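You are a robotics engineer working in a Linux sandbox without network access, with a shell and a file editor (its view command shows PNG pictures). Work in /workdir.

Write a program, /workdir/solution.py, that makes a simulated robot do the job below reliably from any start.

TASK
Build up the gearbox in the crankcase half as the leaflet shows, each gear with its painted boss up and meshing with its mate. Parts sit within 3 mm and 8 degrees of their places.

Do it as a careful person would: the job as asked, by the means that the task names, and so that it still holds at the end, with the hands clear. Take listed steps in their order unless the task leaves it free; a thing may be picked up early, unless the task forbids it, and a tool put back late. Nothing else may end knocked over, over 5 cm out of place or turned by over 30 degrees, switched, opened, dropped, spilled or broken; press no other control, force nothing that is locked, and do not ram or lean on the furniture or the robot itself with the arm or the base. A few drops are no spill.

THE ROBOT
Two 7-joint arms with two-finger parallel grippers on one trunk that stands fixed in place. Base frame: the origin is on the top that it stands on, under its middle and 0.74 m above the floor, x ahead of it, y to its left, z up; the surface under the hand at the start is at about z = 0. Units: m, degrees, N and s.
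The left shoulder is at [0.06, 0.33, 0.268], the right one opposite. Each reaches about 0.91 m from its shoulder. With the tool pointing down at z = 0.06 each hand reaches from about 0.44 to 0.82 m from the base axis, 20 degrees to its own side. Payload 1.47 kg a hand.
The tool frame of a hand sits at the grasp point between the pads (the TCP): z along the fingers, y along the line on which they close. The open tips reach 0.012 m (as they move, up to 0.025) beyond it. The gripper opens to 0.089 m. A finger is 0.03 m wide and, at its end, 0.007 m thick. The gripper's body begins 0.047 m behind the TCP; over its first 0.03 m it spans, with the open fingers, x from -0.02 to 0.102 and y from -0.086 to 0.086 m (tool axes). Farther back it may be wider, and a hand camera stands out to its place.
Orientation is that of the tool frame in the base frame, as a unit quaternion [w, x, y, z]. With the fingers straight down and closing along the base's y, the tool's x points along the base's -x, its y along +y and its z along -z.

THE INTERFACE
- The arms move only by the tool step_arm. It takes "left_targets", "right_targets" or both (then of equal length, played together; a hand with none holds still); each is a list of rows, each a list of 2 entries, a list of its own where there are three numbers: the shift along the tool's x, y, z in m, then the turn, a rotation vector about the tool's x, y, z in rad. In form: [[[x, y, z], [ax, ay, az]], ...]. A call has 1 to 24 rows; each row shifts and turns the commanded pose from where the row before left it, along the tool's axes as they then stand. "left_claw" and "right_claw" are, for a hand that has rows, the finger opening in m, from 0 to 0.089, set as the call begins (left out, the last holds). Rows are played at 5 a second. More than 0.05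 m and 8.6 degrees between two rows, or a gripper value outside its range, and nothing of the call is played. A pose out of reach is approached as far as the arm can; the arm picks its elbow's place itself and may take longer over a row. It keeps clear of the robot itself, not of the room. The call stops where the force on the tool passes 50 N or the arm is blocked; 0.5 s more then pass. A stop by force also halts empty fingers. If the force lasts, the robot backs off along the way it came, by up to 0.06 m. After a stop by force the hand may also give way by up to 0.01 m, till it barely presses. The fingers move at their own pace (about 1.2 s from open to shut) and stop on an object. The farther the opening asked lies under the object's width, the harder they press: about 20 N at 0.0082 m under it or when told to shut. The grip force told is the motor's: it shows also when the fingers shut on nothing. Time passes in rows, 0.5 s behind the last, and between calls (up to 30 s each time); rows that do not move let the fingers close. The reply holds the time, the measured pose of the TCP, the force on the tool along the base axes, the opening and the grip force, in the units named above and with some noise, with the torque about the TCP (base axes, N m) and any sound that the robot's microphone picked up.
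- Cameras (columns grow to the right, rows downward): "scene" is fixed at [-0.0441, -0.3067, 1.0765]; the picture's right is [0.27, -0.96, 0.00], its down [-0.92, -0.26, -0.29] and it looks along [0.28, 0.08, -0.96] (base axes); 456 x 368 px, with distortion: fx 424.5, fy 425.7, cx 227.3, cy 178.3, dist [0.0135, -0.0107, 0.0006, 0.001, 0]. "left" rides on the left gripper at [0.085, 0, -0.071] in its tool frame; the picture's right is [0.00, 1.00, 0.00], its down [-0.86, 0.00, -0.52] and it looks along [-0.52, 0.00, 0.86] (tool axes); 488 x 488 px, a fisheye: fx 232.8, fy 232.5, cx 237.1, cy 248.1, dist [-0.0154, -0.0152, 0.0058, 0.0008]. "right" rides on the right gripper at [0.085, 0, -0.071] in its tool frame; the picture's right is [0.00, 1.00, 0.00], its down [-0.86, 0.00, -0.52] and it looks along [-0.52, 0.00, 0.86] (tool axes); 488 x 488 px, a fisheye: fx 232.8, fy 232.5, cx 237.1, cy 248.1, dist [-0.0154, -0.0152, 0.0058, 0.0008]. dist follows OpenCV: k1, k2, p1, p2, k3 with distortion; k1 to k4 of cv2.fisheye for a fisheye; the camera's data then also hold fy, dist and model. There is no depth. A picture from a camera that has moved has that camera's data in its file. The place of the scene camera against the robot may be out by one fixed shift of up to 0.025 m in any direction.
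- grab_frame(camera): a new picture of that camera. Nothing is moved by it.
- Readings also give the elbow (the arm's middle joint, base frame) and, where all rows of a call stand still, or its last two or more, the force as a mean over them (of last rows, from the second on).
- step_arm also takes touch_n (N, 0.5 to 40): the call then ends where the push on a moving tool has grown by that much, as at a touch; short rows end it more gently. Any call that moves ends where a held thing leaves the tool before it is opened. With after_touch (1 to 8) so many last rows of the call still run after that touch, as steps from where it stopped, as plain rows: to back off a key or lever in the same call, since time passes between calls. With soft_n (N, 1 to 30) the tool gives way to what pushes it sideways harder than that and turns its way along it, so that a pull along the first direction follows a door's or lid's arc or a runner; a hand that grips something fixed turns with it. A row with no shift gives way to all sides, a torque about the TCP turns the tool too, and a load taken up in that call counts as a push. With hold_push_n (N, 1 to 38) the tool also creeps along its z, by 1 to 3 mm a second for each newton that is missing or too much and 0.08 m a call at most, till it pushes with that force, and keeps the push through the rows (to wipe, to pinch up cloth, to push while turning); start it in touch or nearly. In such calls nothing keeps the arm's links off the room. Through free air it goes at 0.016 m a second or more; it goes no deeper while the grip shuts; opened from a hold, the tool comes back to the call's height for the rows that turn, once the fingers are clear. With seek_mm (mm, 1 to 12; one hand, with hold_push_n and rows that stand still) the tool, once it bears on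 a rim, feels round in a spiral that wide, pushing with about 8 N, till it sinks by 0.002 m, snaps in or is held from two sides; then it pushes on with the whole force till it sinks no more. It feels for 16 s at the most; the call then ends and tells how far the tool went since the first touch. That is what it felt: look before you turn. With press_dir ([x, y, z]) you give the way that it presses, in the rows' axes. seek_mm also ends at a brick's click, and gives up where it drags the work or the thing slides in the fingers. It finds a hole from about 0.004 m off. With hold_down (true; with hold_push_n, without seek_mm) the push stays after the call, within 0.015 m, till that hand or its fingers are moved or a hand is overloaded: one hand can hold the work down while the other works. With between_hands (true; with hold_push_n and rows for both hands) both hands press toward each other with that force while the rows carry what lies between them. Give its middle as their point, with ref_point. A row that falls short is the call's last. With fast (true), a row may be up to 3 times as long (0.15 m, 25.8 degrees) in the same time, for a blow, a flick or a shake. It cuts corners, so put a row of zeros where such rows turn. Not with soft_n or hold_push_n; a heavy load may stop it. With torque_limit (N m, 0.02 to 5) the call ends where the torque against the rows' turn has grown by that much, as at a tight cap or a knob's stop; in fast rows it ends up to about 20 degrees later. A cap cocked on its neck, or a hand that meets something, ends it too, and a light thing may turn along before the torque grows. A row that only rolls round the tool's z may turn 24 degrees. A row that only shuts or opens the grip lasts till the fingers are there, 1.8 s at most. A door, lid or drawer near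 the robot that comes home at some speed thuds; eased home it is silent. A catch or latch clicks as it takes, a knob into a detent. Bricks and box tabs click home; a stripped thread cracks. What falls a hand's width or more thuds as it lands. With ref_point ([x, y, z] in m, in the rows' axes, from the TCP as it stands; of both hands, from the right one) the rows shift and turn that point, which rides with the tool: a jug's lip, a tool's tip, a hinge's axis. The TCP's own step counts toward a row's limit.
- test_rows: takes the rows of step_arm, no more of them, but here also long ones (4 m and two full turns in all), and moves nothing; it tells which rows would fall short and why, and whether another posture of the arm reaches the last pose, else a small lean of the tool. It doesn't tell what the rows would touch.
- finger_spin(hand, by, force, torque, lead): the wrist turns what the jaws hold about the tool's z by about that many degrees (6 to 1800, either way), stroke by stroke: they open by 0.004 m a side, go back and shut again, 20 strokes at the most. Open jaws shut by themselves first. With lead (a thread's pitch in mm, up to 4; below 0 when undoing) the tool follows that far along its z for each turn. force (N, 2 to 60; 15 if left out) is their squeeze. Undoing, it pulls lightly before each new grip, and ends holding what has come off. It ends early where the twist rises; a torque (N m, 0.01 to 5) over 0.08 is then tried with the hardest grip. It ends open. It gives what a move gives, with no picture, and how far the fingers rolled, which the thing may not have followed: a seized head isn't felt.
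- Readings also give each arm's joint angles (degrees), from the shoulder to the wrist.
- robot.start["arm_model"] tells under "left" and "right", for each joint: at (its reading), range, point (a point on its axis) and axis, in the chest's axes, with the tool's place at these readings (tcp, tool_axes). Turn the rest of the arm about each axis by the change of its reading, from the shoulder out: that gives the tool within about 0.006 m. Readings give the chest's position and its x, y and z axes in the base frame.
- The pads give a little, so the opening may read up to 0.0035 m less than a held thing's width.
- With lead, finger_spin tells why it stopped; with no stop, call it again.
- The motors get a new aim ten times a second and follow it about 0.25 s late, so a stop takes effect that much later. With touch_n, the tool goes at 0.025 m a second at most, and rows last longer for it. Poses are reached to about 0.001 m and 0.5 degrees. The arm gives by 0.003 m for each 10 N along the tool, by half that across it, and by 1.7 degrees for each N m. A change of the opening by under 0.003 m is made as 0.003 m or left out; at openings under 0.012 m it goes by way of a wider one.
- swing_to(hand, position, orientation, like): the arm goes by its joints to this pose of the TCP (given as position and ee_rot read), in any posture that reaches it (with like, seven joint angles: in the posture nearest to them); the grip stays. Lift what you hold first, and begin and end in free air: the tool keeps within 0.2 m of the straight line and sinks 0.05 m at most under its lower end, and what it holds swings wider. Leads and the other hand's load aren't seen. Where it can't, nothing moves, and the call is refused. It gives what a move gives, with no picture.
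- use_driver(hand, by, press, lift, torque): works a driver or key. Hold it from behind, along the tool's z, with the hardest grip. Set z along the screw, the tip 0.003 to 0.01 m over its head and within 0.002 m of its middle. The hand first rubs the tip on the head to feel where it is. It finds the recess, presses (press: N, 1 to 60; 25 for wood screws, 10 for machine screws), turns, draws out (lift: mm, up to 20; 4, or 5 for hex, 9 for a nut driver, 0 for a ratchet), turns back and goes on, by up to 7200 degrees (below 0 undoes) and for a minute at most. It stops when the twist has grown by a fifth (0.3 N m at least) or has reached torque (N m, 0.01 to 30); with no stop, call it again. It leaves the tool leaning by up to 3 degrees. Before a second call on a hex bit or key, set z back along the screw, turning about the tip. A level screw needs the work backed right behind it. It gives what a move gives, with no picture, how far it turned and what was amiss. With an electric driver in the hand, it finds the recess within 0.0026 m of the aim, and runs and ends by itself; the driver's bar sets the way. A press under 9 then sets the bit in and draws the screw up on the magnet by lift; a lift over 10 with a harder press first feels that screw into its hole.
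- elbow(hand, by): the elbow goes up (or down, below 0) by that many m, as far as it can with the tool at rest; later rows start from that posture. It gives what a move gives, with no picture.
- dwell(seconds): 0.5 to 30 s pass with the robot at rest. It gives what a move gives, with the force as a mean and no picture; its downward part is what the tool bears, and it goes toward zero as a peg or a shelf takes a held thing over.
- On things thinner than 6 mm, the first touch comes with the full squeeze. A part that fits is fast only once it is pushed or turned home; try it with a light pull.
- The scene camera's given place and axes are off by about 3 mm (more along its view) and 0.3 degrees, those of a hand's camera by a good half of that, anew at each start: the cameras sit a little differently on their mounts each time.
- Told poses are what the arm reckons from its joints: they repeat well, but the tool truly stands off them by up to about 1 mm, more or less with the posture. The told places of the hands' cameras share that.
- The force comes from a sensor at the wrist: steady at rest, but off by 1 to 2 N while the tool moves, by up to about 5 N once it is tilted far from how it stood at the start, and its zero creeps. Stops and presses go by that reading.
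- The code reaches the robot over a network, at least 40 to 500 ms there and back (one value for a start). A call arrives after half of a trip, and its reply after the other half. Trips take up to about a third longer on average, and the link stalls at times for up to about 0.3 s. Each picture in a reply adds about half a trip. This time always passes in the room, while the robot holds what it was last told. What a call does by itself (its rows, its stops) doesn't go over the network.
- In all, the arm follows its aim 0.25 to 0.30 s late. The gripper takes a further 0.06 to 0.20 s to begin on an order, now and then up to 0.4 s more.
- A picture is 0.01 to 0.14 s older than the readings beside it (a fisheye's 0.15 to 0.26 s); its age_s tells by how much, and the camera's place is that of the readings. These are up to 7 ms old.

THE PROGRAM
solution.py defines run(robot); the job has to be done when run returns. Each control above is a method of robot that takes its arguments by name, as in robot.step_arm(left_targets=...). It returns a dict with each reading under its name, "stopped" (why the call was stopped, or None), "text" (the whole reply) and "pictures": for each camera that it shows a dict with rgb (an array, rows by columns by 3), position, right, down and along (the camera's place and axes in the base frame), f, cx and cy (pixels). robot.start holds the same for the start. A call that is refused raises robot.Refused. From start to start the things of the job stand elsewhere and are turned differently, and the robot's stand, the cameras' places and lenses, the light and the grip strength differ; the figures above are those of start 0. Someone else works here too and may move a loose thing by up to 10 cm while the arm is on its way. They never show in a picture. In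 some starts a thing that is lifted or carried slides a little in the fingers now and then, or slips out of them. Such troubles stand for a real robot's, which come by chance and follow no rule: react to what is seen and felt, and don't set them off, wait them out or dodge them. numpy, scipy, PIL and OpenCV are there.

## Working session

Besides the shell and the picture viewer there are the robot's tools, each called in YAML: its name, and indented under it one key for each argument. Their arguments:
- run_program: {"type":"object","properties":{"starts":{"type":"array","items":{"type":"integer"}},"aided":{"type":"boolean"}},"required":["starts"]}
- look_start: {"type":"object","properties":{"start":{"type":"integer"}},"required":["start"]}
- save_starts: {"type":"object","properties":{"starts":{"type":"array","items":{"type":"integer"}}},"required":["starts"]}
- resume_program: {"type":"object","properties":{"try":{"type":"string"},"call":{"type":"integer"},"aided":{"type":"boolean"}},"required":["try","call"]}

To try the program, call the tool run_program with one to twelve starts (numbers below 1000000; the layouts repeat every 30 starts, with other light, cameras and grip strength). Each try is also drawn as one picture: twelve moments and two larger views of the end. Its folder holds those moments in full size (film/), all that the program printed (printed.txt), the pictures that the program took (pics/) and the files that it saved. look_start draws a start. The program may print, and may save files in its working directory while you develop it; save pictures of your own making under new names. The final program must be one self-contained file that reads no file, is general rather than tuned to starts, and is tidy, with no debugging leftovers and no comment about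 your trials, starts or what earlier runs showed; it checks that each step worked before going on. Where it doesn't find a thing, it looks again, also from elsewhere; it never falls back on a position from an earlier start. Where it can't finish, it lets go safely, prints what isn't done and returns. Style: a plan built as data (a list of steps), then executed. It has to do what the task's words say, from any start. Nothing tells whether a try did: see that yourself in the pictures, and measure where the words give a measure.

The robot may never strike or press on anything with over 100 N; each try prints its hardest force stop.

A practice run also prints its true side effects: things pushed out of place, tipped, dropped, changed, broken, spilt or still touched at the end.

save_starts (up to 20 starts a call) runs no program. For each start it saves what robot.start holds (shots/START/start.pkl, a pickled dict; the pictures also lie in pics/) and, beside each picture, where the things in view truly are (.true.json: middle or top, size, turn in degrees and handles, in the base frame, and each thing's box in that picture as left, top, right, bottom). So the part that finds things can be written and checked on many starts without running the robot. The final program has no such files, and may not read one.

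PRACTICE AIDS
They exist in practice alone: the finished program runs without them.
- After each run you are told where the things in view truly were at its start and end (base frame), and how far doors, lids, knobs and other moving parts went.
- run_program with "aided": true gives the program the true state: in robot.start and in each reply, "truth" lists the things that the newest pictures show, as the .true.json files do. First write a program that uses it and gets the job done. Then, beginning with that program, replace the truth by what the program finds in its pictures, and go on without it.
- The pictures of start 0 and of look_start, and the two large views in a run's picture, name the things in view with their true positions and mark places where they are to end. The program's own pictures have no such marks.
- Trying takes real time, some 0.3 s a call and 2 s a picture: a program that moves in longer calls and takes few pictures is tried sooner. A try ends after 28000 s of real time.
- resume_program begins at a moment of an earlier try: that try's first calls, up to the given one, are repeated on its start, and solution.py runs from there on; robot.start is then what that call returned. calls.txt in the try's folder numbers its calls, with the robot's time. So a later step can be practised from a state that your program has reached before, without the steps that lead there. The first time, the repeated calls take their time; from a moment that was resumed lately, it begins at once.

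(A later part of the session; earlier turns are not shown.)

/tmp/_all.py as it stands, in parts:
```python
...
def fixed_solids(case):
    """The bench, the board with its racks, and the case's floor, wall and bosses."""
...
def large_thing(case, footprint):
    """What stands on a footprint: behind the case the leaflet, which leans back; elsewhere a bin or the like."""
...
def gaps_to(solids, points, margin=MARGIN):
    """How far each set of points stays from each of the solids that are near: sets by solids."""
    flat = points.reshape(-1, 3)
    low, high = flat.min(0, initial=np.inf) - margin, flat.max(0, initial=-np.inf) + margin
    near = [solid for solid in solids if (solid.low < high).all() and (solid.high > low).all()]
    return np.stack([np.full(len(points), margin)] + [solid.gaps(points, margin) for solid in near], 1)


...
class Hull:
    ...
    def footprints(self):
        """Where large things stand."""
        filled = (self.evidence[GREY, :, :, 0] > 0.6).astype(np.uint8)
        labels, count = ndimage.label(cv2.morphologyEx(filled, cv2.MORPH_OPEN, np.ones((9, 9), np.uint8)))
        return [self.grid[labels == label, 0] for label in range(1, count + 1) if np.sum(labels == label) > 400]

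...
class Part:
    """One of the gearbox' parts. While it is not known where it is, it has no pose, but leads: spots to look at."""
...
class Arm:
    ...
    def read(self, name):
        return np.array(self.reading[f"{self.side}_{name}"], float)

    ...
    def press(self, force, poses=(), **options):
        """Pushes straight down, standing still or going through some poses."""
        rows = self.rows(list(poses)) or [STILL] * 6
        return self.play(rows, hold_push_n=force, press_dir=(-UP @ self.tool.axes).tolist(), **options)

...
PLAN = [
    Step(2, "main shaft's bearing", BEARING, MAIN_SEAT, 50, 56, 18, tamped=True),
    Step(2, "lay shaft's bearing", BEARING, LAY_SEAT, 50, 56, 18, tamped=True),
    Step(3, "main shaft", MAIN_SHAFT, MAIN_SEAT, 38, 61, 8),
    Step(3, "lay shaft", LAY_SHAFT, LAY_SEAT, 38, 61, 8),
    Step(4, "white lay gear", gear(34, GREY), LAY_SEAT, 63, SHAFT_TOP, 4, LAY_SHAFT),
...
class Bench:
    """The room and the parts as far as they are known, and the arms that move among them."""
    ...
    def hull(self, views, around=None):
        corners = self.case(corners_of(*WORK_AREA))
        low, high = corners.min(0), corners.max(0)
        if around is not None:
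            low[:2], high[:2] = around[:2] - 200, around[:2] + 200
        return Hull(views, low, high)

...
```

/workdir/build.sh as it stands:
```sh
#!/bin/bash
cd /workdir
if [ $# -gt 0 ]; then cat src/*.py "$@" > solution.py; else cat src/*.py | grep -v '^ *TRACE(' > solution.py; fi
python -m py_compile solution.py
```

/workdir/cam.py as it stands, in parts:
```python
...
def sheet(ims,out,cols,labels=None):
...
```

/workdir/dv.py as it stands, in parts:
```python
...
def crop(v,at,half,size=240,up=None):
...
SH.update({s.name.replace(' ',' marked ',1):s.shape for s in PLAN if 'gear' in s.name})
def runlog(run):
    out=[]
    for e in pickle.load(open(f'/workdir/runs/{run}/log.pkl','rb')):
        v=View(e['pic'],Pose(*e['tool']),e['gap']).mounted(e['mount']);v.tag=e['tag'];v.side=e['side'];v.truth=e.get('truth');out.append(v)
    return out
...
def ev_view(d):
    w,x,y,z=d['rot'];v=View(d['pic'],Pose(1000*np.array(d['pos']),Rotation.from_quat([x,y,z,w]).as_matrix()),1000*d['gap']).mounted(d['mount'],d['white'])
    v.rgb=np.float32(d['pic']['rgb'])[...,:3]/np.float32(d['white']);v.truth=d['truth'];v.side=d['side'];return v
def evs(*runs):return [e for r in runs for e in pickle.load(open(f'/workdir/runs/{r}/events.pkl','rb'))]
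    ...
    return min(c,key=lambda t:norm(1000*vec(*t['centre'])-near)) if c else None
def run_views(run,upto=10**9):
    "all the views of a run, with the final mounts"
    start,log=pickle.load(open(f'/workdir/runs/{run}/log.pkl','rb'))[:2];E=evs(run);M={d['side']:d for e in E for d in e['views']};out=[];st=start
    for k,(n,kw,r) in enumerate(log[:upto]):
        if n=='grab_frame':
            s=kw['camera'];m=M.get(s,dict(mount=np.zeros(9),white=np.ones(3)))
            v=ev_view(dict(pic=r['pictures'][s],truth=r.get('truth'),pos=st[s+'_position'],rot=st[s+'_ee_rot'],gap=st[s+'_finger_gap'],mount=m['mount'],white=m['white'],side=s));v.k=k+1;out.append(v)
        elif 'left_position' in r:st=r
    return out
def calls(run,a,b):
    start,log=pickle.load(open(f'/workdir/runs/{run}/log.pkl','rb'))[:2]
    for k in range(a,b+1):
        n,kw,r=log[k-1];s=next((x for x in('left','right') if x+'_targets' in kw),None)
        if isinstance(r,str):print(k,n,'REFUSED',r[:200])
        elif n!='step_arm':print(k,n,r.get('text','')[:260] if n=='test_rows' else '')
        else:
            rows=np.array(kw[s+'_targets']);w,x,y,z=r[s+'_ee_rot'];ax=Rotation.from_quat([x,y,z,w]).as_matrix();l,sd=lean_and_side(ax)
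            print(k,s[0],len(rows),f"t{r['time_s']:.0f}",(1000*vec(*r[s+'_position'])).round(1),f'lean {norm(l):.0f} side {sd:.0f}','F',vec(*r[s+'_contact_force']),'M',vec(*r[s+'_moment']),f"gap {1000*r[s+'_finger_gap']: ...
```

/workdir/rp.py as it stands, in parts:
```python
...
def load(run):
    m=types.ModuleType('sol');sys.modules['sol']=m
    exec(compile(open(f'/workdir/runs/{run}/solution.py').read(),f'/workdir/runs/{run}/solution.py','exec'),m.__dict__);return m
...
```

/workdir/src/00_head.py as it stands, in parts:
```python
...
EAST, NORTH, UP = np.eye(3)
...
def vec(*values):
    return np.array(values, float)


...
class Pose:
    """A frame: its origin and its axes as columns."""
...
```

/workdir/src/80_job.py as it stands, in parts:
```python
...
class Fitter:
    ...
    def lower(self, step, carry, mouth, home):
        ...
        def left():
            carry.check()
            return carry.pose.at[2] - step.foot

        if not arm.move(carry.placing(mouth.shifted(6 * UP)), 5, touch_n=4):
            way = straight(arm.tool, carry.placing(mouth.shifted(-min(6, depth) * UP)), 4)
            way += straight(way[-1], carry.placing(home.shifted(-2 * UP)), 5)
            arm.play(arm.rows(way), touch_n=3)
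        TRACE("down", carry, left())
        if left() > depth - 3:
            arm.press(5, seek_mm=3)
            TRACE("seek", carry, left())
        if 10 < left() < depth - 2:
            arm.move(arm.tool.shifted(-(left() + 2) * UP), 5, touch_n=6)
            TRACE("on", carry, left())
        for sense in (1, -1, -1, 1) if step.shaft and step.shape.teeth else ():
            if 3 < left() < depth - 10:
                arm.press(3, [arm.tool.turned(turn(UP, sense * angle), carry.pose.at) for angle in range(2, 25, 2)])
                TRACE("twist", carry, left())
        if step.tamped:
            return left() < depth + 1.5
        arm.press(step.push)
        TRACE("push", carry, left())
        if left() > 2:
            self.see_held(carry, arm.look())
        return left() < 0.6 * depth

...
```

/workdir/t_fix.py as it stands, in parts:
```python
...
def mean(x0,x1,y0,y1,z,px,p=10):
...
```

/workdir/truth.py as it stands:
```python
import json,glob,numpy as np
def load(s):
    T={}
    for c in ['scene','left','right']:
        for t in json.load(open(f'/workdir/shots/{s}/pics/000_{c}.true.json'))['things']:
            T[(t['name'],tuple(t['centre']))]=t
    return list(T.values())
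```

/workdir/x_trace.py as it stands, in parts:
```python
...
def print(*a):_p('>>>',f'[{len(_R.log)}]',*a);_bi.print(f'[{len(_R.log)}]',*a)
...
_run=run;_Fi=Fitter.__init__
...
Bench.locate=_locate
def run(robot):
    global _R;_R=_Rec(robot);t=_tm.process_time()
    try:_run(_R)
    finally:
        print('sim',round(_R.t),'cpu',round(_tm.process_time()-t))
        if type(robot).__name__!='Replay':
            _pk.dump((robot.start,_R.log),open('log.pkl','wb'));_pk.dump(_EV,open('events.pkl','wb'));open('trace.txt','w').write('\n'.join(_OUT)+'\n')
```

```bash
cd /workdir && cat runs/021_start17/trace.txt
```

```text
  [8] tour left 0.94 [368.76  46.9    0.  ]
  [27] tour right 0.94 [368.9   46.71   0.  ]
  [36] locate red main gear 0.55; dowel 0.59
==   [38] carry t110 bearing seat left cost 1.6 grip 3.5,0,15,0 at [200. -46.  17.] tilt 0 twist -0>-47
  [44] inspect [-0.1  0.1  0. ] tilt 0.0 score 0.84 0.83 was 0.76 true d[-0.1 -0.2 -0.5] t0
  [47] closed gap 34.8 force 21.3 off [-0.1  0.2  0.5]
  [51] held [ 0.   0.1 -0.1] tilt 1.7 sc 0.64 true d[ 0.5  0.4 -0.7] t0
  [51] mouth [-0.05  0.08  0.  ] [0. 0. 0.]
  [54] down left 5.4 F [ 0.2  0.  -0.2] xy [0.3 0.3]
  [55] seek left 6.0 F [ 0.2  0.1 -0.3] xy [-0.2  0.7]
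  [59] tamp [0.3  0.69 0.41]
  [60] tamp [ 2.4  -0.01 -0.29]
  [63] seat rise 0 sc 0.71 at0 0.71 share 0.56 true d[-0.1 -0.3 -0.5] t0
    test: left hand would fall short: row 9 (row 9: the arm would meet the robot's body; short by 0.011 m and 0.0 degrees; another posture of the arm reaches the last pose)
    test: left hand would fall short: row 10 (row 10: the arm would meet the robot's body; short by 0.011 m and 0.0 degrees; another posture of the arm reaches the last pose)
==   [66] carry t169 bearing seat left cost 4.0 grip 3,15,5,0 at [229. 398.  17.] tilt 0 twist -56>-39
  [70] inspect [ 0.3  0.5 -0. ] tilt 0.0 score 0.84 0.85 was 0.72 true d[ 0.3 -0.4 -0.5] t0
  [73] closed gap 34.8 force 21.0 off [ 0.4  0.1 -0.1]
  [76] held [ 0.2 -0.   0.2] tilt 1.5 sc 0.65 true d[-0.3 -0.7  0.1] t0
  [76] mouth [0.19 0.14 0.  ] [0. 0. 0.]
  [79] down left 2.9 F [-0.1  0.3  0.7] xy [ 0.4 -0.4]
  [83] tamp [-0.04 -0.41  0.41]
  [84] tamp [ 3.06 -1.41  0.11]
  [87] seat rise 0 sc 0.73 at0 0.73 share 0.57 true d[-0.2 -0.3 -0.5] t0
==   [88] carry t212 main shaft seat left cost 0.0 grip 64,0,15,0 at [461. 235.  64.] tilt 0 twist -27>3
  [92] inspect [-0.2  0.1  0. ] tilt 0.0 score 0.81 0.81 was 0.70 true d[-0.4 -0.3 -1.3] t0
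  [95] closed gap 14.9 force 19.6 off [-0.6 -0.3  0.2]
  [98] held [-0.5 -0.1 -2. ] tilt 1.3 sc 0.55 true d[-0.6  0.4  1.5] t0
  [98] mouth [0.1 0.2 0. ] [0. 0. 0.]
  [101] down left 1.2 F [ 0.1  0.3 -1.9] xy [0.4 0.1]
  [102] push left 1.1 F [-1.3  0.4  4.9] xy [ 1.3 -0.6]
  [106] seat rise 0 sc 0.52 at0 0.52 share 0.90 true d[-0.1 -0.3 -0.4] t0
==   [107] carry t249 lay shaft seat left cost 0.0 grip 64,0,15,0 at [461. 285.  64.] tilt 0 twist -3>-3
  [111] inspect [-0.4 -0.1 -0. ] tilt 0.0 score 0.84 0.87 was 0.75 true d[-1.  -0.4 -1.4] t0
  [114] closed gap 14.9 force 21.9 off [0.8 0.  0.8]
  [117] held [ 0.3  0.  -0.7] tilt 0.7 sc 0.53 true d[-0.9  1.  -0.6] t1
  [117] mouth [0.01 0.12 0.  ] [0. 0. 0.]
  [120] down left -0.2 F [ 0.1 -0.1  0.4] xy [0.1 0.5]
  [121] push left -0.0 F [-0.4  1.1  5.7] xy [ 0.7 -0.2]
  [125] seat rise -1 sc 0.62 at0 0.62 share 0.86 true d[-0.2 -0.3 -0.4] t0
==   [128] carry t293 white lay gear seat right cost 1.1 grip 9.3,0,15,0 at [ 448. -180.   20.] tilt 0 twist -1>43
  [133] inspect [ 0.3 -0.2 -0. ] tilt 0.0 score 0.96 0.92 was 0.85 true d[-0.  -0.3  0.1] t0
  [136] closed gap 24.0 force 19.5 off [0.5 0.5 0.2]
  [139] held [ 0.1 -0.1 -0.1] tilt 0.4 sc 0.83 true d[0.1 0.7 0.2] t1
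  [139] mouth [-0.06  0.1  -0.  ] [0.1  0.56 0.  ]
  [142] down left -0.1 F [ 0.1  0.1 -2. ] xy [-0.2 -0.6]
  [143] push left -0.2 F [-0.8 -0.7  2.3] xy [ 0.4 -0. ]
  [147] seat rise 0 sc 0.62 at0 0.62 share 0.81 true d[-0.2 -0.3  0.1] t0
==   [149] carry t339 red main gear seat left cost 1.9 grip 9.8,0,15,0 at [512. 307.  14.] tilt 26 twist 85>-7
  [153] inspect [0.4 0.1 0.3] tilt 23.0 score 0.76 0.75 was 0.55 true d[ 0.3 -0.4  0.5] t25
  [156] closed gap 24.0 force 18.7 off [ 0.5 -0.6  0.5]
  [160] held [-0.1  0.1  0.4] tilt 1.9 sc 0.57 true d[-0.8 -0.5  0.1] t3
  [160] mouth [-0.04  0.11  0.  ] [ 0.46 -0.72  0.  ]
  [163] down left 0.3 F [-0.6  0.3  0.5] xy [ 0.7 -0.9]
  [164] push left -0.0 F [-1.3  1.1  3.9] xy [ 0.9 -1.1]
  [168] seat rise -2 sc 0.76 at0 0.76 share 0.81 true d[-0.1  0.7  0.1] t0
==   [170] carry t382 red lay gear seat right cost 0.0 grip 9.3,0,15,0 at [ 438. -308.   20.] tilt 0 twist -3>33
  [174] inspect [ 0.2 -0.1 -0. ] tilt 0.0 score 0.99 0.96 was 0.78 true d[-0.1 -0.4  0.1] t0
  [177] closed gap 24.0 force 18.7 off [ 0.4 -0.1  1. ]
  [180] held [-0.1 -0.  -0.3] tilt 0.4 sc 0.80 true d[ 0.6 -0.2 -0.1] t1
  [180] mouth [0.26 0.   0.  ] [-0.06  0.37  0.  ]
  [183] down left 7.2 F [-0.1 -0.1 -1.7] xy [0.3 0.3]
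  [184] twist left 0.3 F [-0.9 -0.7  2.7] xy [0.2 0.6]
  [185] push left 0.3 F [-0.9 -0.5  2.5] xy [0.2 0.6]
  [189] seat rise -2 sc 0.75 at0 0.75 share 0.82 true d[-0.2 -0.3  0.1] t0
==   [191] carry t429 yellow main gear seat left cost 0.0 grip 9.3,0,15,0 at [368. 307.  20.] tilt 0 twist 4>-7
  [195] inspect [0.4 0.1 0. ] tilt 0.0 score 0.92 0.91 was 0.87 true d[ 0.2 -0.4  0.1] t0
  [198] closed gap 23.5 force 18.3 off [0.2 0.2 1. ]
  [201] held [-0.1  0.2  0.1] tilt 0.4 sc 0.70 true d[-0.2  0.3  0.5] t0
  [201] mouth [ 0.08  0.2  -0.  ] [ 0.41 -0.36  0.  ]
  [204] down left 0.2 F [-0.1  0.1  0.6] xy [ 0.5 -0.3]
  [205] push left 0.2 F [-0.7  0.5  3. ] xy [ 0.5 -0.3]
  [209] seat rise 1 sc 0.79 at0 0.79 share 0.85 true d[-1.1 -0.3  0.1] t0
==   [211] carry t468 yellow lay gear seat right cost 0.0 grip 9.3,0,15,0 at [ 362. -148.   20.] tilt 0 twist -1>33
  [216] inspect [ 0.3 -0.1  0. ] tilt 0.0 score 0.90 0.86 was 0.90 true d[ 0.2 -0.4  0.1] t0
  [219] closed gap 23.5 force 23.2 off [-0.2  0.1  1.2]
  [222] held [ 0.2  0.1 -0.3] tilt 0.2 sc 0.75 true d[-0.2  0.6  0.1] t0
  [222] mouth [ 0.32  0.22 -0.  ] [0.25 0.64 0.  ]
  [225] down left -0.1 F [-0.2 -0.4  0.1] xy [0.7 0.9]
  [226] push left -0.1 F [-1.  -0.6  2.4] xy [0.8 0.9]
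  [230] seat rise 0 sc 0.73 at0 0.73 share 0.82 true d[-0.2 -0.3  0.1] t0
==   [232] carry t512 blue main gear seat left cost 0.1 grip 9.3,0,15,0 at [517. 399.  14.] tilt 18 twist 3>-7
  [236] inspect [ 0.2 -0.3  0.6] tilt 18.2 score 0.93 0.98 was 0.72 true d[-0.  -0.5 -0.1] t17
  [239] closed gap 24.0 force 19.7 off [0.2 0.6 0.4]
  [242] held [ 0.3 -0.  -1.8] tilt 0.8 sc 0.67 true d[-0.1  0.1  1.9] t1
  [242] mouth [0.1 0.1 0. ] [ 0.61 -0.55  0.  ]
  [245] down left 1.5 F [0.2 0.1 0.4] xy [ 0.7 -0.5]
  [246] push left 1.4 F [-0.2  0.3  2.9] xy [ 1.  -0.6]
  [250] seat rise -1 sc 0.76 at0 0.76 share 0.87 true d[-0.1 -0.3  0.1] t0
==   [253] carry t553 blue lay gear seat right cost 0.1 grip 9.3,0,15,0 at [ 332. -297.   20.] tilt 0 twist 3>43
  [257] inspect [ 0.2 -0.1 -0. ] tilt 0.0 score 0.84 0.84 was 0.76 true d[ 0.  -0.3  0.1] t0
  [260] closed gap 24.0 force 18.4 off [-0.3  0.5  1.7]
  [263] held [-0.1  0.2 -0.3] tilt 0.1 sc 0.77 true d[-0.   0.4  0.6] t0
  [263] mouth [ 0.21 -0.07 -0.  ] [0.27 0.84 0.  ]
  [266] down left 0.6 F [-0.2  0.1  0.4] xy [0.5 0.2]
  [267] push left 0.6 F [-0.9 -0.9  2.7] xy [0.6 0.3]
  [271] seat rise -1 sc 0.79 at0 0.79 share 0.87 true d[-0.2 -0.3  0.1] t0
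==   [274] carry t596 thrust washer seat left cost 2.7 grip -5.5,0,15,0 at [298. 300.  21.] tilt 0 twist -83>-47
  [278] inspect [ 0.2  0.  -0. ] tilt 0.0 score 0.84 0.87 was 0.83 true d[-0.  -0.2 -0. ] t0
  [281] closed gap 26.9 force 19.1 off [ 0.4 -0.5  0.1]
  [284] held [ 0.1  0.2 -0. ] tilt 0.4 sc 0.74 true d[-0.2  0.1 -0.1] t0
  [284] mouth [-0.03 -0.16  0.  ] [ 0.11 -0.7   0.  ]
  [287] down left 0.4 F [0.2 0.4 1. ] xy [ 0.1 -0.5]
  [288] push left 0.4 F [-0.4  0.5  2.8] xy [ 0.2 -0.6]
  [292] seat rise 0 sc 0.67 at0 0.67 share 0.76 true d[-0.1  0.7 -0. ] t0
==   [294] carry t633 thrust washer seat right cost 4.4 grip -5.5,0,15,0 at [298. 240.  21.] tilt 0 twist 53>43
  [299] inspect [0.  0.2 0. ] tilt 0.0 score 0.83 0.83 was 0.76 true d[-0.2 -0.2  0. ] t0
  [302] closed gap 26.9 force 20.3 off [-0.3 -0.2  0.3]
  [306] held [ 0.1  0.1 -0.2] tilt 0.4 sc 0.85 true d[ 0.2 -0.3 -0.2] t0
  [306] mouth [0.27 0.14 0.  ] [0.36 0.88 0.  ]
  [309] down left 0.4 F [-0.2  0.   0.9] xy [0.1 0.1]
  [310] push left 0.4 F [-0.1  0.   2.8] xy [0.5 0.2]
  [314] seat rise 0 sc 0.60 at0 0.60 share 0.76 true d[-0.2 -0.3 -0. ] t0
==   [316] carry t677 shift drum seat left cost 0.0 grip 48,0,15,0 at [390. 404.  58.] tilt 0 twist -2>29
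  [320] inspect [-0.  -0.2  0. ] tilt 0.0 score 0.77 0.77 was 0.74 true d[-0.  -0.4  0.2] t0
  [323] closed gap 33.6 force 18.8 off [0.1 0.  0.4]
  [326] held [ 0.4  0.2 -0.3] tilt 0.1 sc 0.55 true d[-0.5 -0.   0.4] t0
  [326] mouth [0.15 0.11 0.  ] [0. 0. 0.]
  [329] down left 0.2 F [ 0.3  0.1 -1.7] xy [0.2 0. ]
  [330] push left 0.2 F [-2.7  2.4  5.8] xy [ 0.5 -0.2]
  [334] seat rise 1 sc 0.58 at0 0.58 share 0.98 true d[-0.1  0.4  0.1] t0
==   [335] carry t712 kick start spindle seat left cost 0.0 grip 54,0,15,0 at [329. 221.  56.] tilt 0 twist 2>-18
  [339] inspect [ 0.3 -0.1 -0. ] tilt 0.0 score 0.74 0.76 was 0.69 true d[ 0.2 -0.2  0.2] t0
  [342] closed gap 13.9 force 21.2 off [-0.3  0.1 -0.8]
  [345] held [-0.4  0.3  0.2] tilt 0.2 sc 0.62 true d[-0.7  0.7  0. ] t1
  [345] mouth [ 0.32 -0.01  0.  ] [0. 0. 0.]
  [348] down left 0.1 F [0.1 0.5 0.4] xy [ 0.6 -0.6]
  [349] push left 0.1 F [-1.5  3.   6.5] xy [ 0.6 -0.6]
  [353] seat rise -2 sc 0.61 at0 0.61 share 0.95 true d[-0.3  0.5  0.2] t0
==   [354] carry t749 dowel seat left cost 2.9 grip 12,0,15,0 at [ 211. -112.   22.] tilt 0 twist 1>-3
  [359] inspect [-0.  -0.3  0. ] tilt 0.0 score 0.79 0.85 was 0.67 
  [362] closed gap 10.1 force 22.9 off [0.1 0.1 0.3]
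  [366] held [-0.1  0.  -0.9] tilt 0.8 sc 0.59 
  [366] mouth [-0.37  0.04  0.  ] [0. 0. 0.]
  [369] down left 0.9 F [ 2.9 -0.3  0.3] xy [0.2 0.3]
  [370] push left 0.8 F [0.5 0.8 6.6] xy [0.4 0.1]
  [374] seat rise -1 sc 0.55 at0 0.55 share 0.72 
==   [375] carry t789 dowel seat left cost 4.6 grip 12,0,15,0 at [ 243. -305.   22.] tilt 0 twist 4>19
  [380] inspect [ 0.1 -0.2  0. ] tilt 0.0 score 0.82 0.86 was 0.59 
  [383] closed gap 10.1 force 23.3 off [ 0.  -0.2  0.3]
  [386] held [-0.   0.1 -0.9] tilt 0.3 sc 0.81 
  [386] mouth [-0.15 -0.16  0.  ] [0. 0. 0.]
  [389] down left 0.5 F [0.2 0.1 1. ] xy [ 0.4 -0.4]
  [390] push left 0.5 F [-0.2  0.5  5.7] xy [ 0.3 -0.5]
  [394] seat rise -1 sc 0.49 at0 0.49 share 0.72 
  [396] seat rise -1 sc 0.59 at0 0.59 share 0.72 
==   [397] carry t830 oil strainer seat left cost 1.4 grip 25,0,15,0 at [ 243. -180.   29.] tilt 0 twist 70>49
  [401] inspect [ 0.4 -0.2 -0. ] tilt 0.0 score 0.84 0.85 was 0.82 true d[-0.  -0.4 -0. ] t0
  [404] closed gap 43.9 force 18.5 off [ 0.2 -0.5  0.3]
  [407] held [0.2 0.1 0.2] tilt 0.2 sc 0.80 true d[-0.4  0.2 -0. ] t0
  [407] mouth [ 0.15 -0.14  0.  ] [0. 0. 0.]
  [410] down left -0.1 F [0. 0. 1.] xy [-0.2 -0.3]
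  [411] push left -0.3 F [-1.1  1.3  5.6] xy [ 0.1 -0.6]
  [415] seat rise -1 sc 0.64 at0 0.64 share 0.66 true d[-0.1  0.8 -0. ] t0
>>> [417] The gearbox is built up.
>>> [417] sim 871 cpu 66
```

View /workdir/runs/021_start17/film.png

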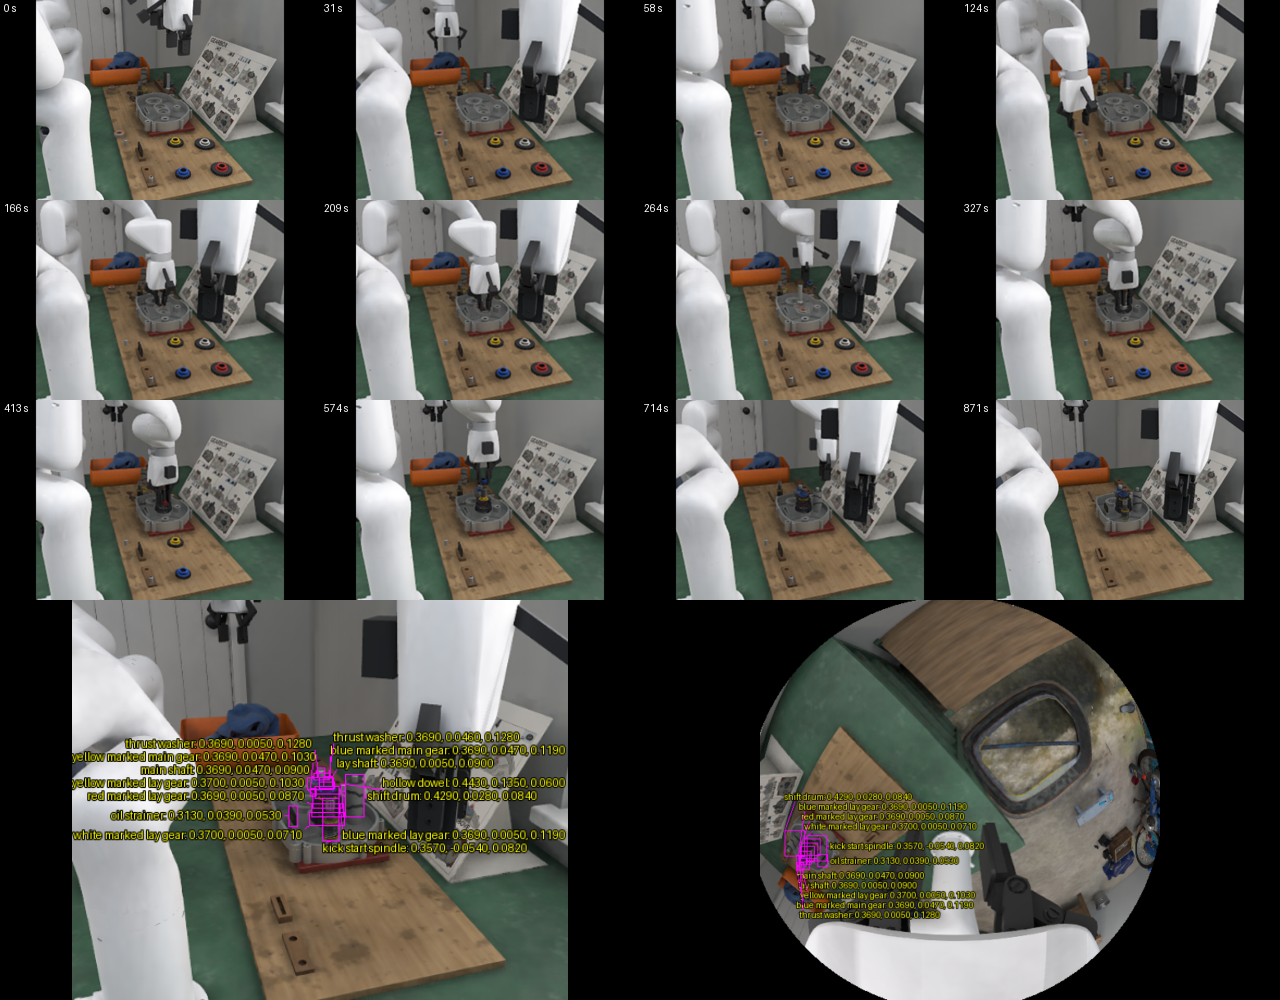

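```bash
cd /workdir && cat > _a.py <<'EOF'
from dv import *
calls('021_start17',52,60)
calls('021_start2',277,284)
EOF
python _a.py; grep -n -A12 'carry.*red main' runs/021_start2/trace.txt | head -16 | cut -c1-200; sed -n '/blue lay gear seat/,$p' runs/021_start2/trace.txt | cut -c1-170 | head -40; grep held runs/021_start2/trace.txt
```

```text
52 l 1 t136 [369.3  47.5 114.1] lean 2 side -90 F [ 0.   0.4 -0.5] M [-0.05  0.02  0.  ] gap 34.8 J [ 27   0  15 138   3  41 -50]  
53 l 5 t138 [367.9  47.3  88.9] lean 2 side -90 F [ 0.1  0.  -0.1] M [0.   0.01 0.  ] gap 34.8 J [ 27   3  15 140   1  36 -48] {'touch_n': 4} 
54 l 4 t139 [369.4  47.8  83. ] lean 2 side -90 F [ 0.2  0.  -0.2] M [-0.01  0.03  0.  ] gap 34.8 J [ 27   4  15 140   1  36 -48] {'touch_n': 3} stopped in row 4 (left hand): the force on the tool changed 
55 l 6 t156 [368.8  47.6  83.6] lean 1 side -88 F [ 0.2  0.1 -0.3] M [-0.01  0.03  0.  ] gap 34.8 J [ 27   4  15 139  -1  36 -44] {'hold_push_n': 5, 'seek_mm': 3}  the left tool went since the first touch: [-0.0007, 0.0003, 0.0022]
56 l 3 t158 [369.   47.5  83.8] lean 1 side -88 F [0.1 0.  0.2] M [0.   0.02 0.  ] gap 43.2 J [ 27   4  15 139  -1  36 -44] {'left_claw': 0.0434} 
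57 l 3 t159 [368.6  48.1 107.5] lean 1 side -88 F [0.3 0.2 0. ] M [-0.03  0.05  0.  ] gap 43.2 J [ 27   1  16 138   0  41 -45]  
58 l 5 t162 [369.5  46.3 102.1] lean 0 side -88 F [0.  0.1 0.2] M [-0.02  0.    0.  ] gap 19.9 J [ 27   2  16 137  -1  41 -44] {'left_claw': 0.02} 
59 l 6 t164 [369.2  47.4  86.7] lean 0 side -88 F [-0.2  0.4  1. ] M [-0.02  0.02  0.  ] gap 19.9 J [ 27   4  16 138  -2  38 -44] {'touch_n': 3} stopped in row 6 (left hand): the force on the tool changed 
60 l 6 t166 [371.3  46.7  86. ] lean 0 side -87 F [-1.6  6.  17.1] M [ 0.16  0.14 -0.05] gap 20.9 J [ 27   4  16 138  -2  37 -44] {'hold_push_n': 18} 
277 r 1 t614 [ 414.4 -306.    61.5] lean 0 side 0 F [-0.1  0.   0.2] M [ 0.   -0.03  0.  ] gap 33.4 J [ -4  -3   8 152   1  31   3]  
278 r 5 t616 [ 413.4 -305.8   45.3] lean 0 side -0 F [-0.3 -0.1  0. ] M [ 0.04 -0.04  0.  ] gap 33.4 J [ -4   0   8 153   0  27   4] {'touch_n': 4} 
279 r 3 t618 [ 414.3 -305.6   45.8] lean 0 side -0 F [-0.4 -0.3 -0.1] M [ 0.07 -0.05  0.  ] gap 23.9 J [ -4   0   8 153   0  27   4] {'right_claw': 0.015399999999999999} 
280 r 5 t620 [ 414.4 -305.3   70. ] lean 0 side -0 F [-0.3 -0.1 -1.2] M [ 0.03 -0.03  0.  ] gap 23.9 J [ -4  -4   8 152   1  32   3] {'touch_n': 10} 
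281 r 19 t624 [368.8 -24.2 203.2] lean 0 side 90 F [-0.2 -0.2  0.1] M [ 0.04 -0.03  0.  ] gap 4.9 J [ 20  -5  24 127   2  58 -47]  stopped in row 17 (right hand): the held thing left the tool
282 r 3 t626 [368.6 -24.3 202.8] lean 0 side 90 F [-0.3 -0.1 -0.4] M [ 0.04 -0.03  0.01] gap 33.1 J [ 20  -6  24 127   2  58 -47] {'right_claw': 0.0334} 
283 r 24 t631 [365.8 -43.5 214.9] lean 0 side -90 F [-0.1  0.1 -0.4] M [0. 0. 0.] gap 33.1 J [  8 -11  34 129   7  60 128]  
284 r 4 t633 [366.  -43.6 214.8] lean 0 side -98 F [-0.2 -0.1 -0.4] M [ 0.03 -0.01 -0.01] gap 33.1 J [  7 -11  35 128   7  60 135]  
49:==   [153] carry t360 red main gear seat left cost 0.8 grip 9.8,0,15,0 at [425. 220.  20.] tilt 0 twist 27>-7
50-  [157] inspect [-0.1  0.1  0. ] tilt 0.0 score 0.39 0.11 was 0.75 true d[ 50.8 -41.8   0.1] t0
51->>> [157] red main gear: it is not where it was
52-  [166] locate red main gear 0.75 [374. 262.  20.] t0 true d[-0.1  0.5  0.1] t0
53:==   [167] carry t390 red main gear seat left cost 1.1 grip 9.8,0,15,0 at [374. 262.  20.] tilt 0 twist 72>-7
54-  [171] inspect [ 0.1  0.2 -0. ] tilt 0.0 score 0.85 0.86 was 0.75 true d[0.1 0.7 0.1] t0
55-  [174] closed gap 23.9 force 22.4 off [-0.8 -0.2  0.3]
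56-  [177] held [ 0.  -0.3 -0.3] tilt 1.7 sc 0.57 true d[-0.2 -0.4  0.6] t0
57-  [177] mouth [ 0.18 -0.02 -0.  ] [ 0.05 -0.36  0.  ]
58-  [180] down left 0.4 F [0.  0.4 0.7] xy [ 0.5 -0.5]
59-  [181] push left 0.4 F [-0.4  0.8  2.8] xy [ 0.1 -0.3]
60-  [185] seat rise -1 sc 0.72 at0 0.72 share 0.80 true d[-0.1  0.3  0.1] t0
61-==   [188] carry t436 red lay gear seat right cost 0.1 grip 9.3,0,15,0 at [ 511. -302.   16.] tilt 16 twist 24>33
62-  [192] inspect [-0.2 -0.3 -0. ] tilt 18.1 score 0.93 0.99 was 0.75 true d[0.3 0.4 0.1] t17
63-  [195] closed gap 23.9 force 22.0 off [-0.8  0.4  1. ]
64-  [198] held [ 0.   0.1 -0.1] tilt 0.2 sc 0.88 true d[-0.5  0.8  0.1] t0
==   [272] carry t603 blue lay gear seat right cost 0.1 grip 9.3,0,15,0 at [ 414. -305.   20.] tilt 0 twist -4>43
  [276] inspect [-0.2 -0.4  0. ] tilt 0.0 score 0.89 0.86 was 0.71 true d[0.1 0.3 0.1] t0
  [279] closed gap 23.9 force 26.4 off [ 0.2 -0.1  0.7]
    ! 281 stopped in row 17 (right hand): the held thing left the tool; the commanded pose is now the measured one
>>> [282] blue lay gear: it slipped out of the fingers
  [292] locate MISSING blue lay gear
  [294] seat rise 16 sc 0.00 at0 -0.01 share 0.87 true d[-52.1  23.3  70.1] t14
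  [297] seat rise 22 sc 0.10 at0 -0.11 share 0.85 true d[-52.1  23.3  70.1] t14
  [301] seat rise 13 sc -0.03 at0 -0.06 share 0.87 true d[-52.1  23.3  70.1] t14
  [329] locate MISSING blue lay gear
>>> [329] blue lay gear: it is nowhere to be seen
  [341] locate blue lay gear 0.47 [ -18. -318.   22.] t163 true d[-439.4 -300.1  -26.9] t14
  [343] seat rise 16 sc 0.01 at0 -0.08 share 0.87 true d[-52.1  23.3  70.1] t14
  [345] seat rise 17 sc -0.01 at0 -0.08 share 0.87 true d[-52.1  23.3  70.1] t14
  [347] seat rise 17 sc 0.03 at0 -0.07 share 0.87 true d[-52.1  23.3  70.1] t14
>>> [347] blue lay gear: no grip on it is in reach
>>> [355] blue lay gear: the left arm fell short
  [360] seat rise 21 sc 0.04 at0 -0.05 share 0.87 true d[-52.1  23.3  70.1] t14
  [363] seat rise 22 sc -0.01 at0 -0.04 share 0.87 true d[-52.1  23.3  70.1] t14
  [365] seat rise 23 sc 0.10 at0 -0.09 share 0.87 true d[-52.1  23.3  70.1] t14
  [391] locate MISSING blue lay gear
>>> [391] blue lay gear: it is nowhere to be seen
  [401] locate MISSING blue lay gear
  [410] locate MISSING blue lay gear
  [412] seat rise 20 sc -0.00 at0 -0.03 share 0.87 true d[-52.1  23.3  70.1] t14
  [414] seat rise 11 sc 0.03 at0 -0.03 share 0.87 true d[-52.1  23.3  70.1] t14
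  [416] seat rise 21 sc 0.07 at0 -0.10 share 0.87 true d[-52.1  23.3  70.1] t14
  [444] locate MISSING blue lay gear
>>> [444] blue lay gear: it is nowhere to be seen
  [455] locate MISSING blue lay gear
  [469] locate MISSING blue lay gear
  [472] seat rise 17 sc 0.04 at0 0.01 share 0.87 true d[-52.1  23.3  70.1] t14
  [476] seat rise 24 sc 0.10 at0 -0.11 share 0.83 true d[-52.1  23.3  70.1] t14
  [480] seat rise 14 sc -0.02 at0 -0.03 share 0.87 true d[-52.1  23.3  70.1] t14
  [511] locate MISSING blue lay gear
>>> [511] blue lay gear: it is nowhere to be seen
  [522] locate blue lay gear 0.47 [277. -25.  33.] t90 true d[-144.5   -7.3  -16. ] t14
  [524] seat rise 15 sc -0.01 at0 -0.02 share 0.87 true d[-52.1  23.3  70.1] t14
  [526] seat rise 21 sc -0.02 at0 -0.08 share 0.87 true d[-52.1  23.3  70.1] t14
  [529] seat rise 15 sc -0.01 at0 -0.06 share 0.87 true d[-52.1  23.3  70.1] t14
  [48] held [-0.3 -0.1 -0.6] tilt 0.8 sc 0.71 true d[-0.2  0.3  0.1] t0
  [74] held [-0.7 -0.1  0.5] tilt 4.1 sc 0.65 true d[ 0.2  1.2 -1. ] t0
  [102] held [-0.4  0.1  0. ] tilt 0.2 sc 0.60 true d[-0.   0.6  0.1] t0
  [121] held [ 0.2 -0.  -0.9] tilt 0.5 sc 0.61 true d[ 0.   0.2 -0.5] t0
  [142] held [ 0.2 -0.   0.1] tilt 0.6 sc 0.82 true d[-0.6  0.8  0.4] t0
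  [177] held [ 0.  -0.3 -0.3] tilt 1.7 sc 0.57 true d[-0.2 -0.4  0.6] t0
  [198] held [ 0.   0.1 -0.1] tilt 0.2 sc 0.88 true d[-0.5  0.8  0.1] t0
  [219] held [ 0.  -0.1 -0.1] tilt 0.2 sc 0.66 true d[ 0.2  0.2 -0.4] t1
  [240] held [0.1 0.1 0.2] tilt 0.3 sc 0.74 true d[-0.1  0.3 -0.4] t0
  [260] held [-0.3 -0.2 -0.3] tilt 2.8 sc 0.67 true d[-0.  -0.2  0.2] t0
    ! 281 stopped in row 17 (right hand): the held thing left the tool; the commanded pose is now the measured one
```

```bash
cd /workdir && python - <<'EOF'
s=open('dv.py').read()
a=s.index("def run_views(");b=s.index("def calls(")
s=s[:a]+'''_LOGS={}
def runlog(run):
    if run not in _LOGS:_LOGS[run]=pickle.load(open(f'/workdir/runs/{run}/log.pkl','rb'))[:2]
    return _LOGS[run]
def run_views(run,a=0,upto=10**9,mounts=None):
    "the views of a run between two call numbers, with the final mounts"
    start,log=runlog(run);E=evs(run);M=mounts or E[-1]['mounts'];out=[];st=start
    for k,(n,kw,r) in enumerate(log[:upto]):
        if n=='grab_frame':
            if k+1<a:continue
            s=kw['camera']
            v=ev_view(dict(pic=r['pictures'][s],truth=r.get('truth'),pos=st[s+'_position'],rot=st[s+'_ee_rot'],gap=st[s+'_finger_gap'],mount=M[s][0],white=M[s][1],side=s));v.k=k+1;out.append(v)
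        elif 'left_position' in r:st=r
    return out
class FakeRobot:
    class Refused(Exception):pass
    def __init__(s,start):s.start=start
    def test_rows(s,**k):return {}
def ev_bench(run,e,large=False):
    b=Bench(FakeRobot(runlog(run)[0]));b.case=Pose(*e['case']);b.room=b.body+fixed_solids(b.case);b.make_way=lambda a:None
    b.parts=[Part(s.shape,p and Pose(*p),.7,seated=z) for s,(p,z) in zip(PLAN,e['parts'])]
    for a in b.arms:a.mount,a.white=e['mounts'][a.side]
    if large:
        k=[x for x in evs(run) if x['tag']=='locate'][0]['k'];H=b.hull(run_views(run,0,k));built=[x for x in b.room if not x.plain]
        b.room+=[large_thing(b.case,f) for f in H.footprints() if gaps_to(built,f.mean(0)[None,None]+5*UP).min()>5]
    return b
'''+s[b:]
s=s.replace("def runlog(run):\n    out=[]","def runlog_old(run):\n    out=[]")
open('dv.py','w').write(s)
EOF
cat > _a.py <<'EOF'
from dv import *
V=run_views('021_start2',282,302);ims=[]
c=vec(369,47,0)
for v in V[:6]:ims.append(crop(v,c+[20,-40,50],110,400)[0])
sheet(ims,'a',3)
EOF
python _a.py
```

```text
(no output)
```

View /workdir/v/a.png

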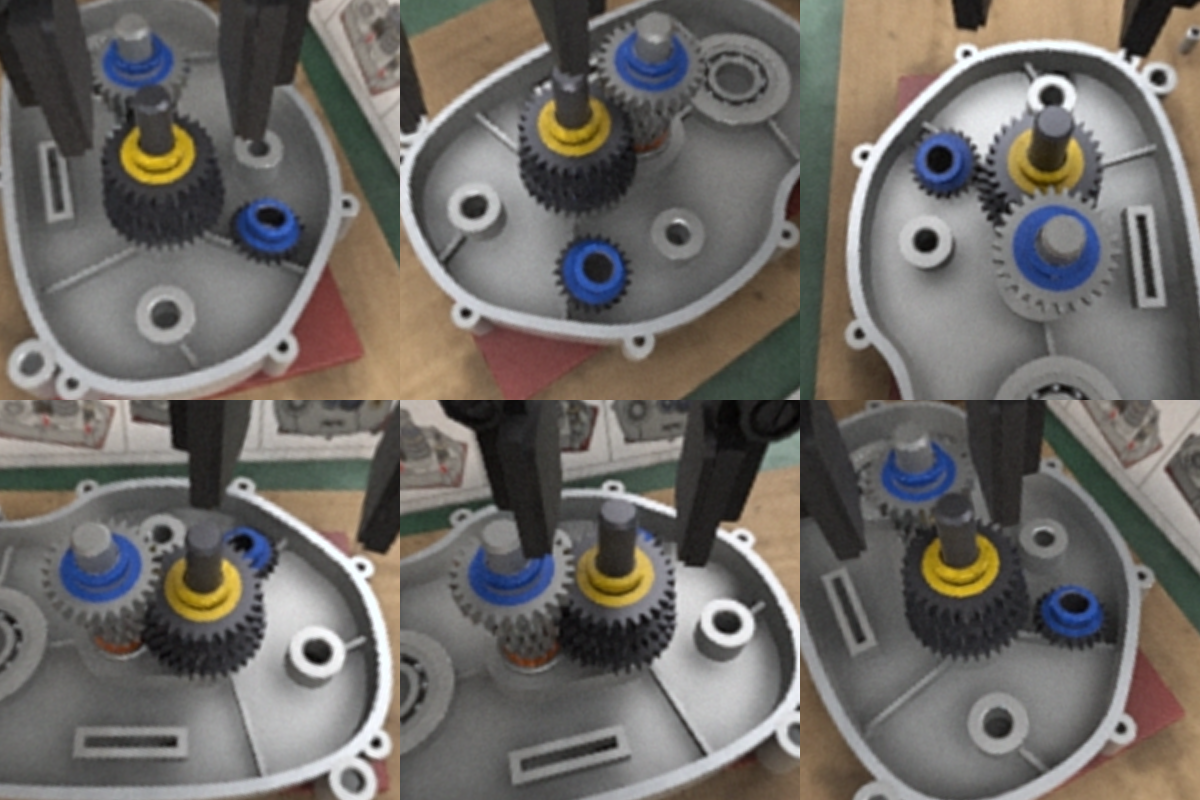

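```bash
cd /workdir && python - <<'EOF'
p='src/80_job.py';s=open(p).read()
s=s.replace('''        if left() > depth - 3:
            arm.press(5, seek_mm=3)
''','''        if left() > depth - 3:
            arm.press(3)
        if left() > depth - min(3, depth / 4):
            arm.press(5, seek_mm=3)
''')
s=s.replace("            return left() < depth + 1.5\n","            return left() < depth + 4\n")
open(p,'w').write(s)
s=open('x_trace.py').read()
s=s.replace("def run(robot):","""_sa=Bench.search_all
def _search_all(s):
    _search_all.n+=1
    if _search_all.n>1:raise StopIteration
    _sa(s)
Bench.search_all=_search_all
def run(robot):""").replace("    try:_run(_R)\n","    _search_all.n=0\n    try:_run(_R)\n    except StopIteration:print('dev stop')\n")
open('x_trace.py','w').write(s)
EOF
./build.sh x_trace.py
```

```text
(no output)
```

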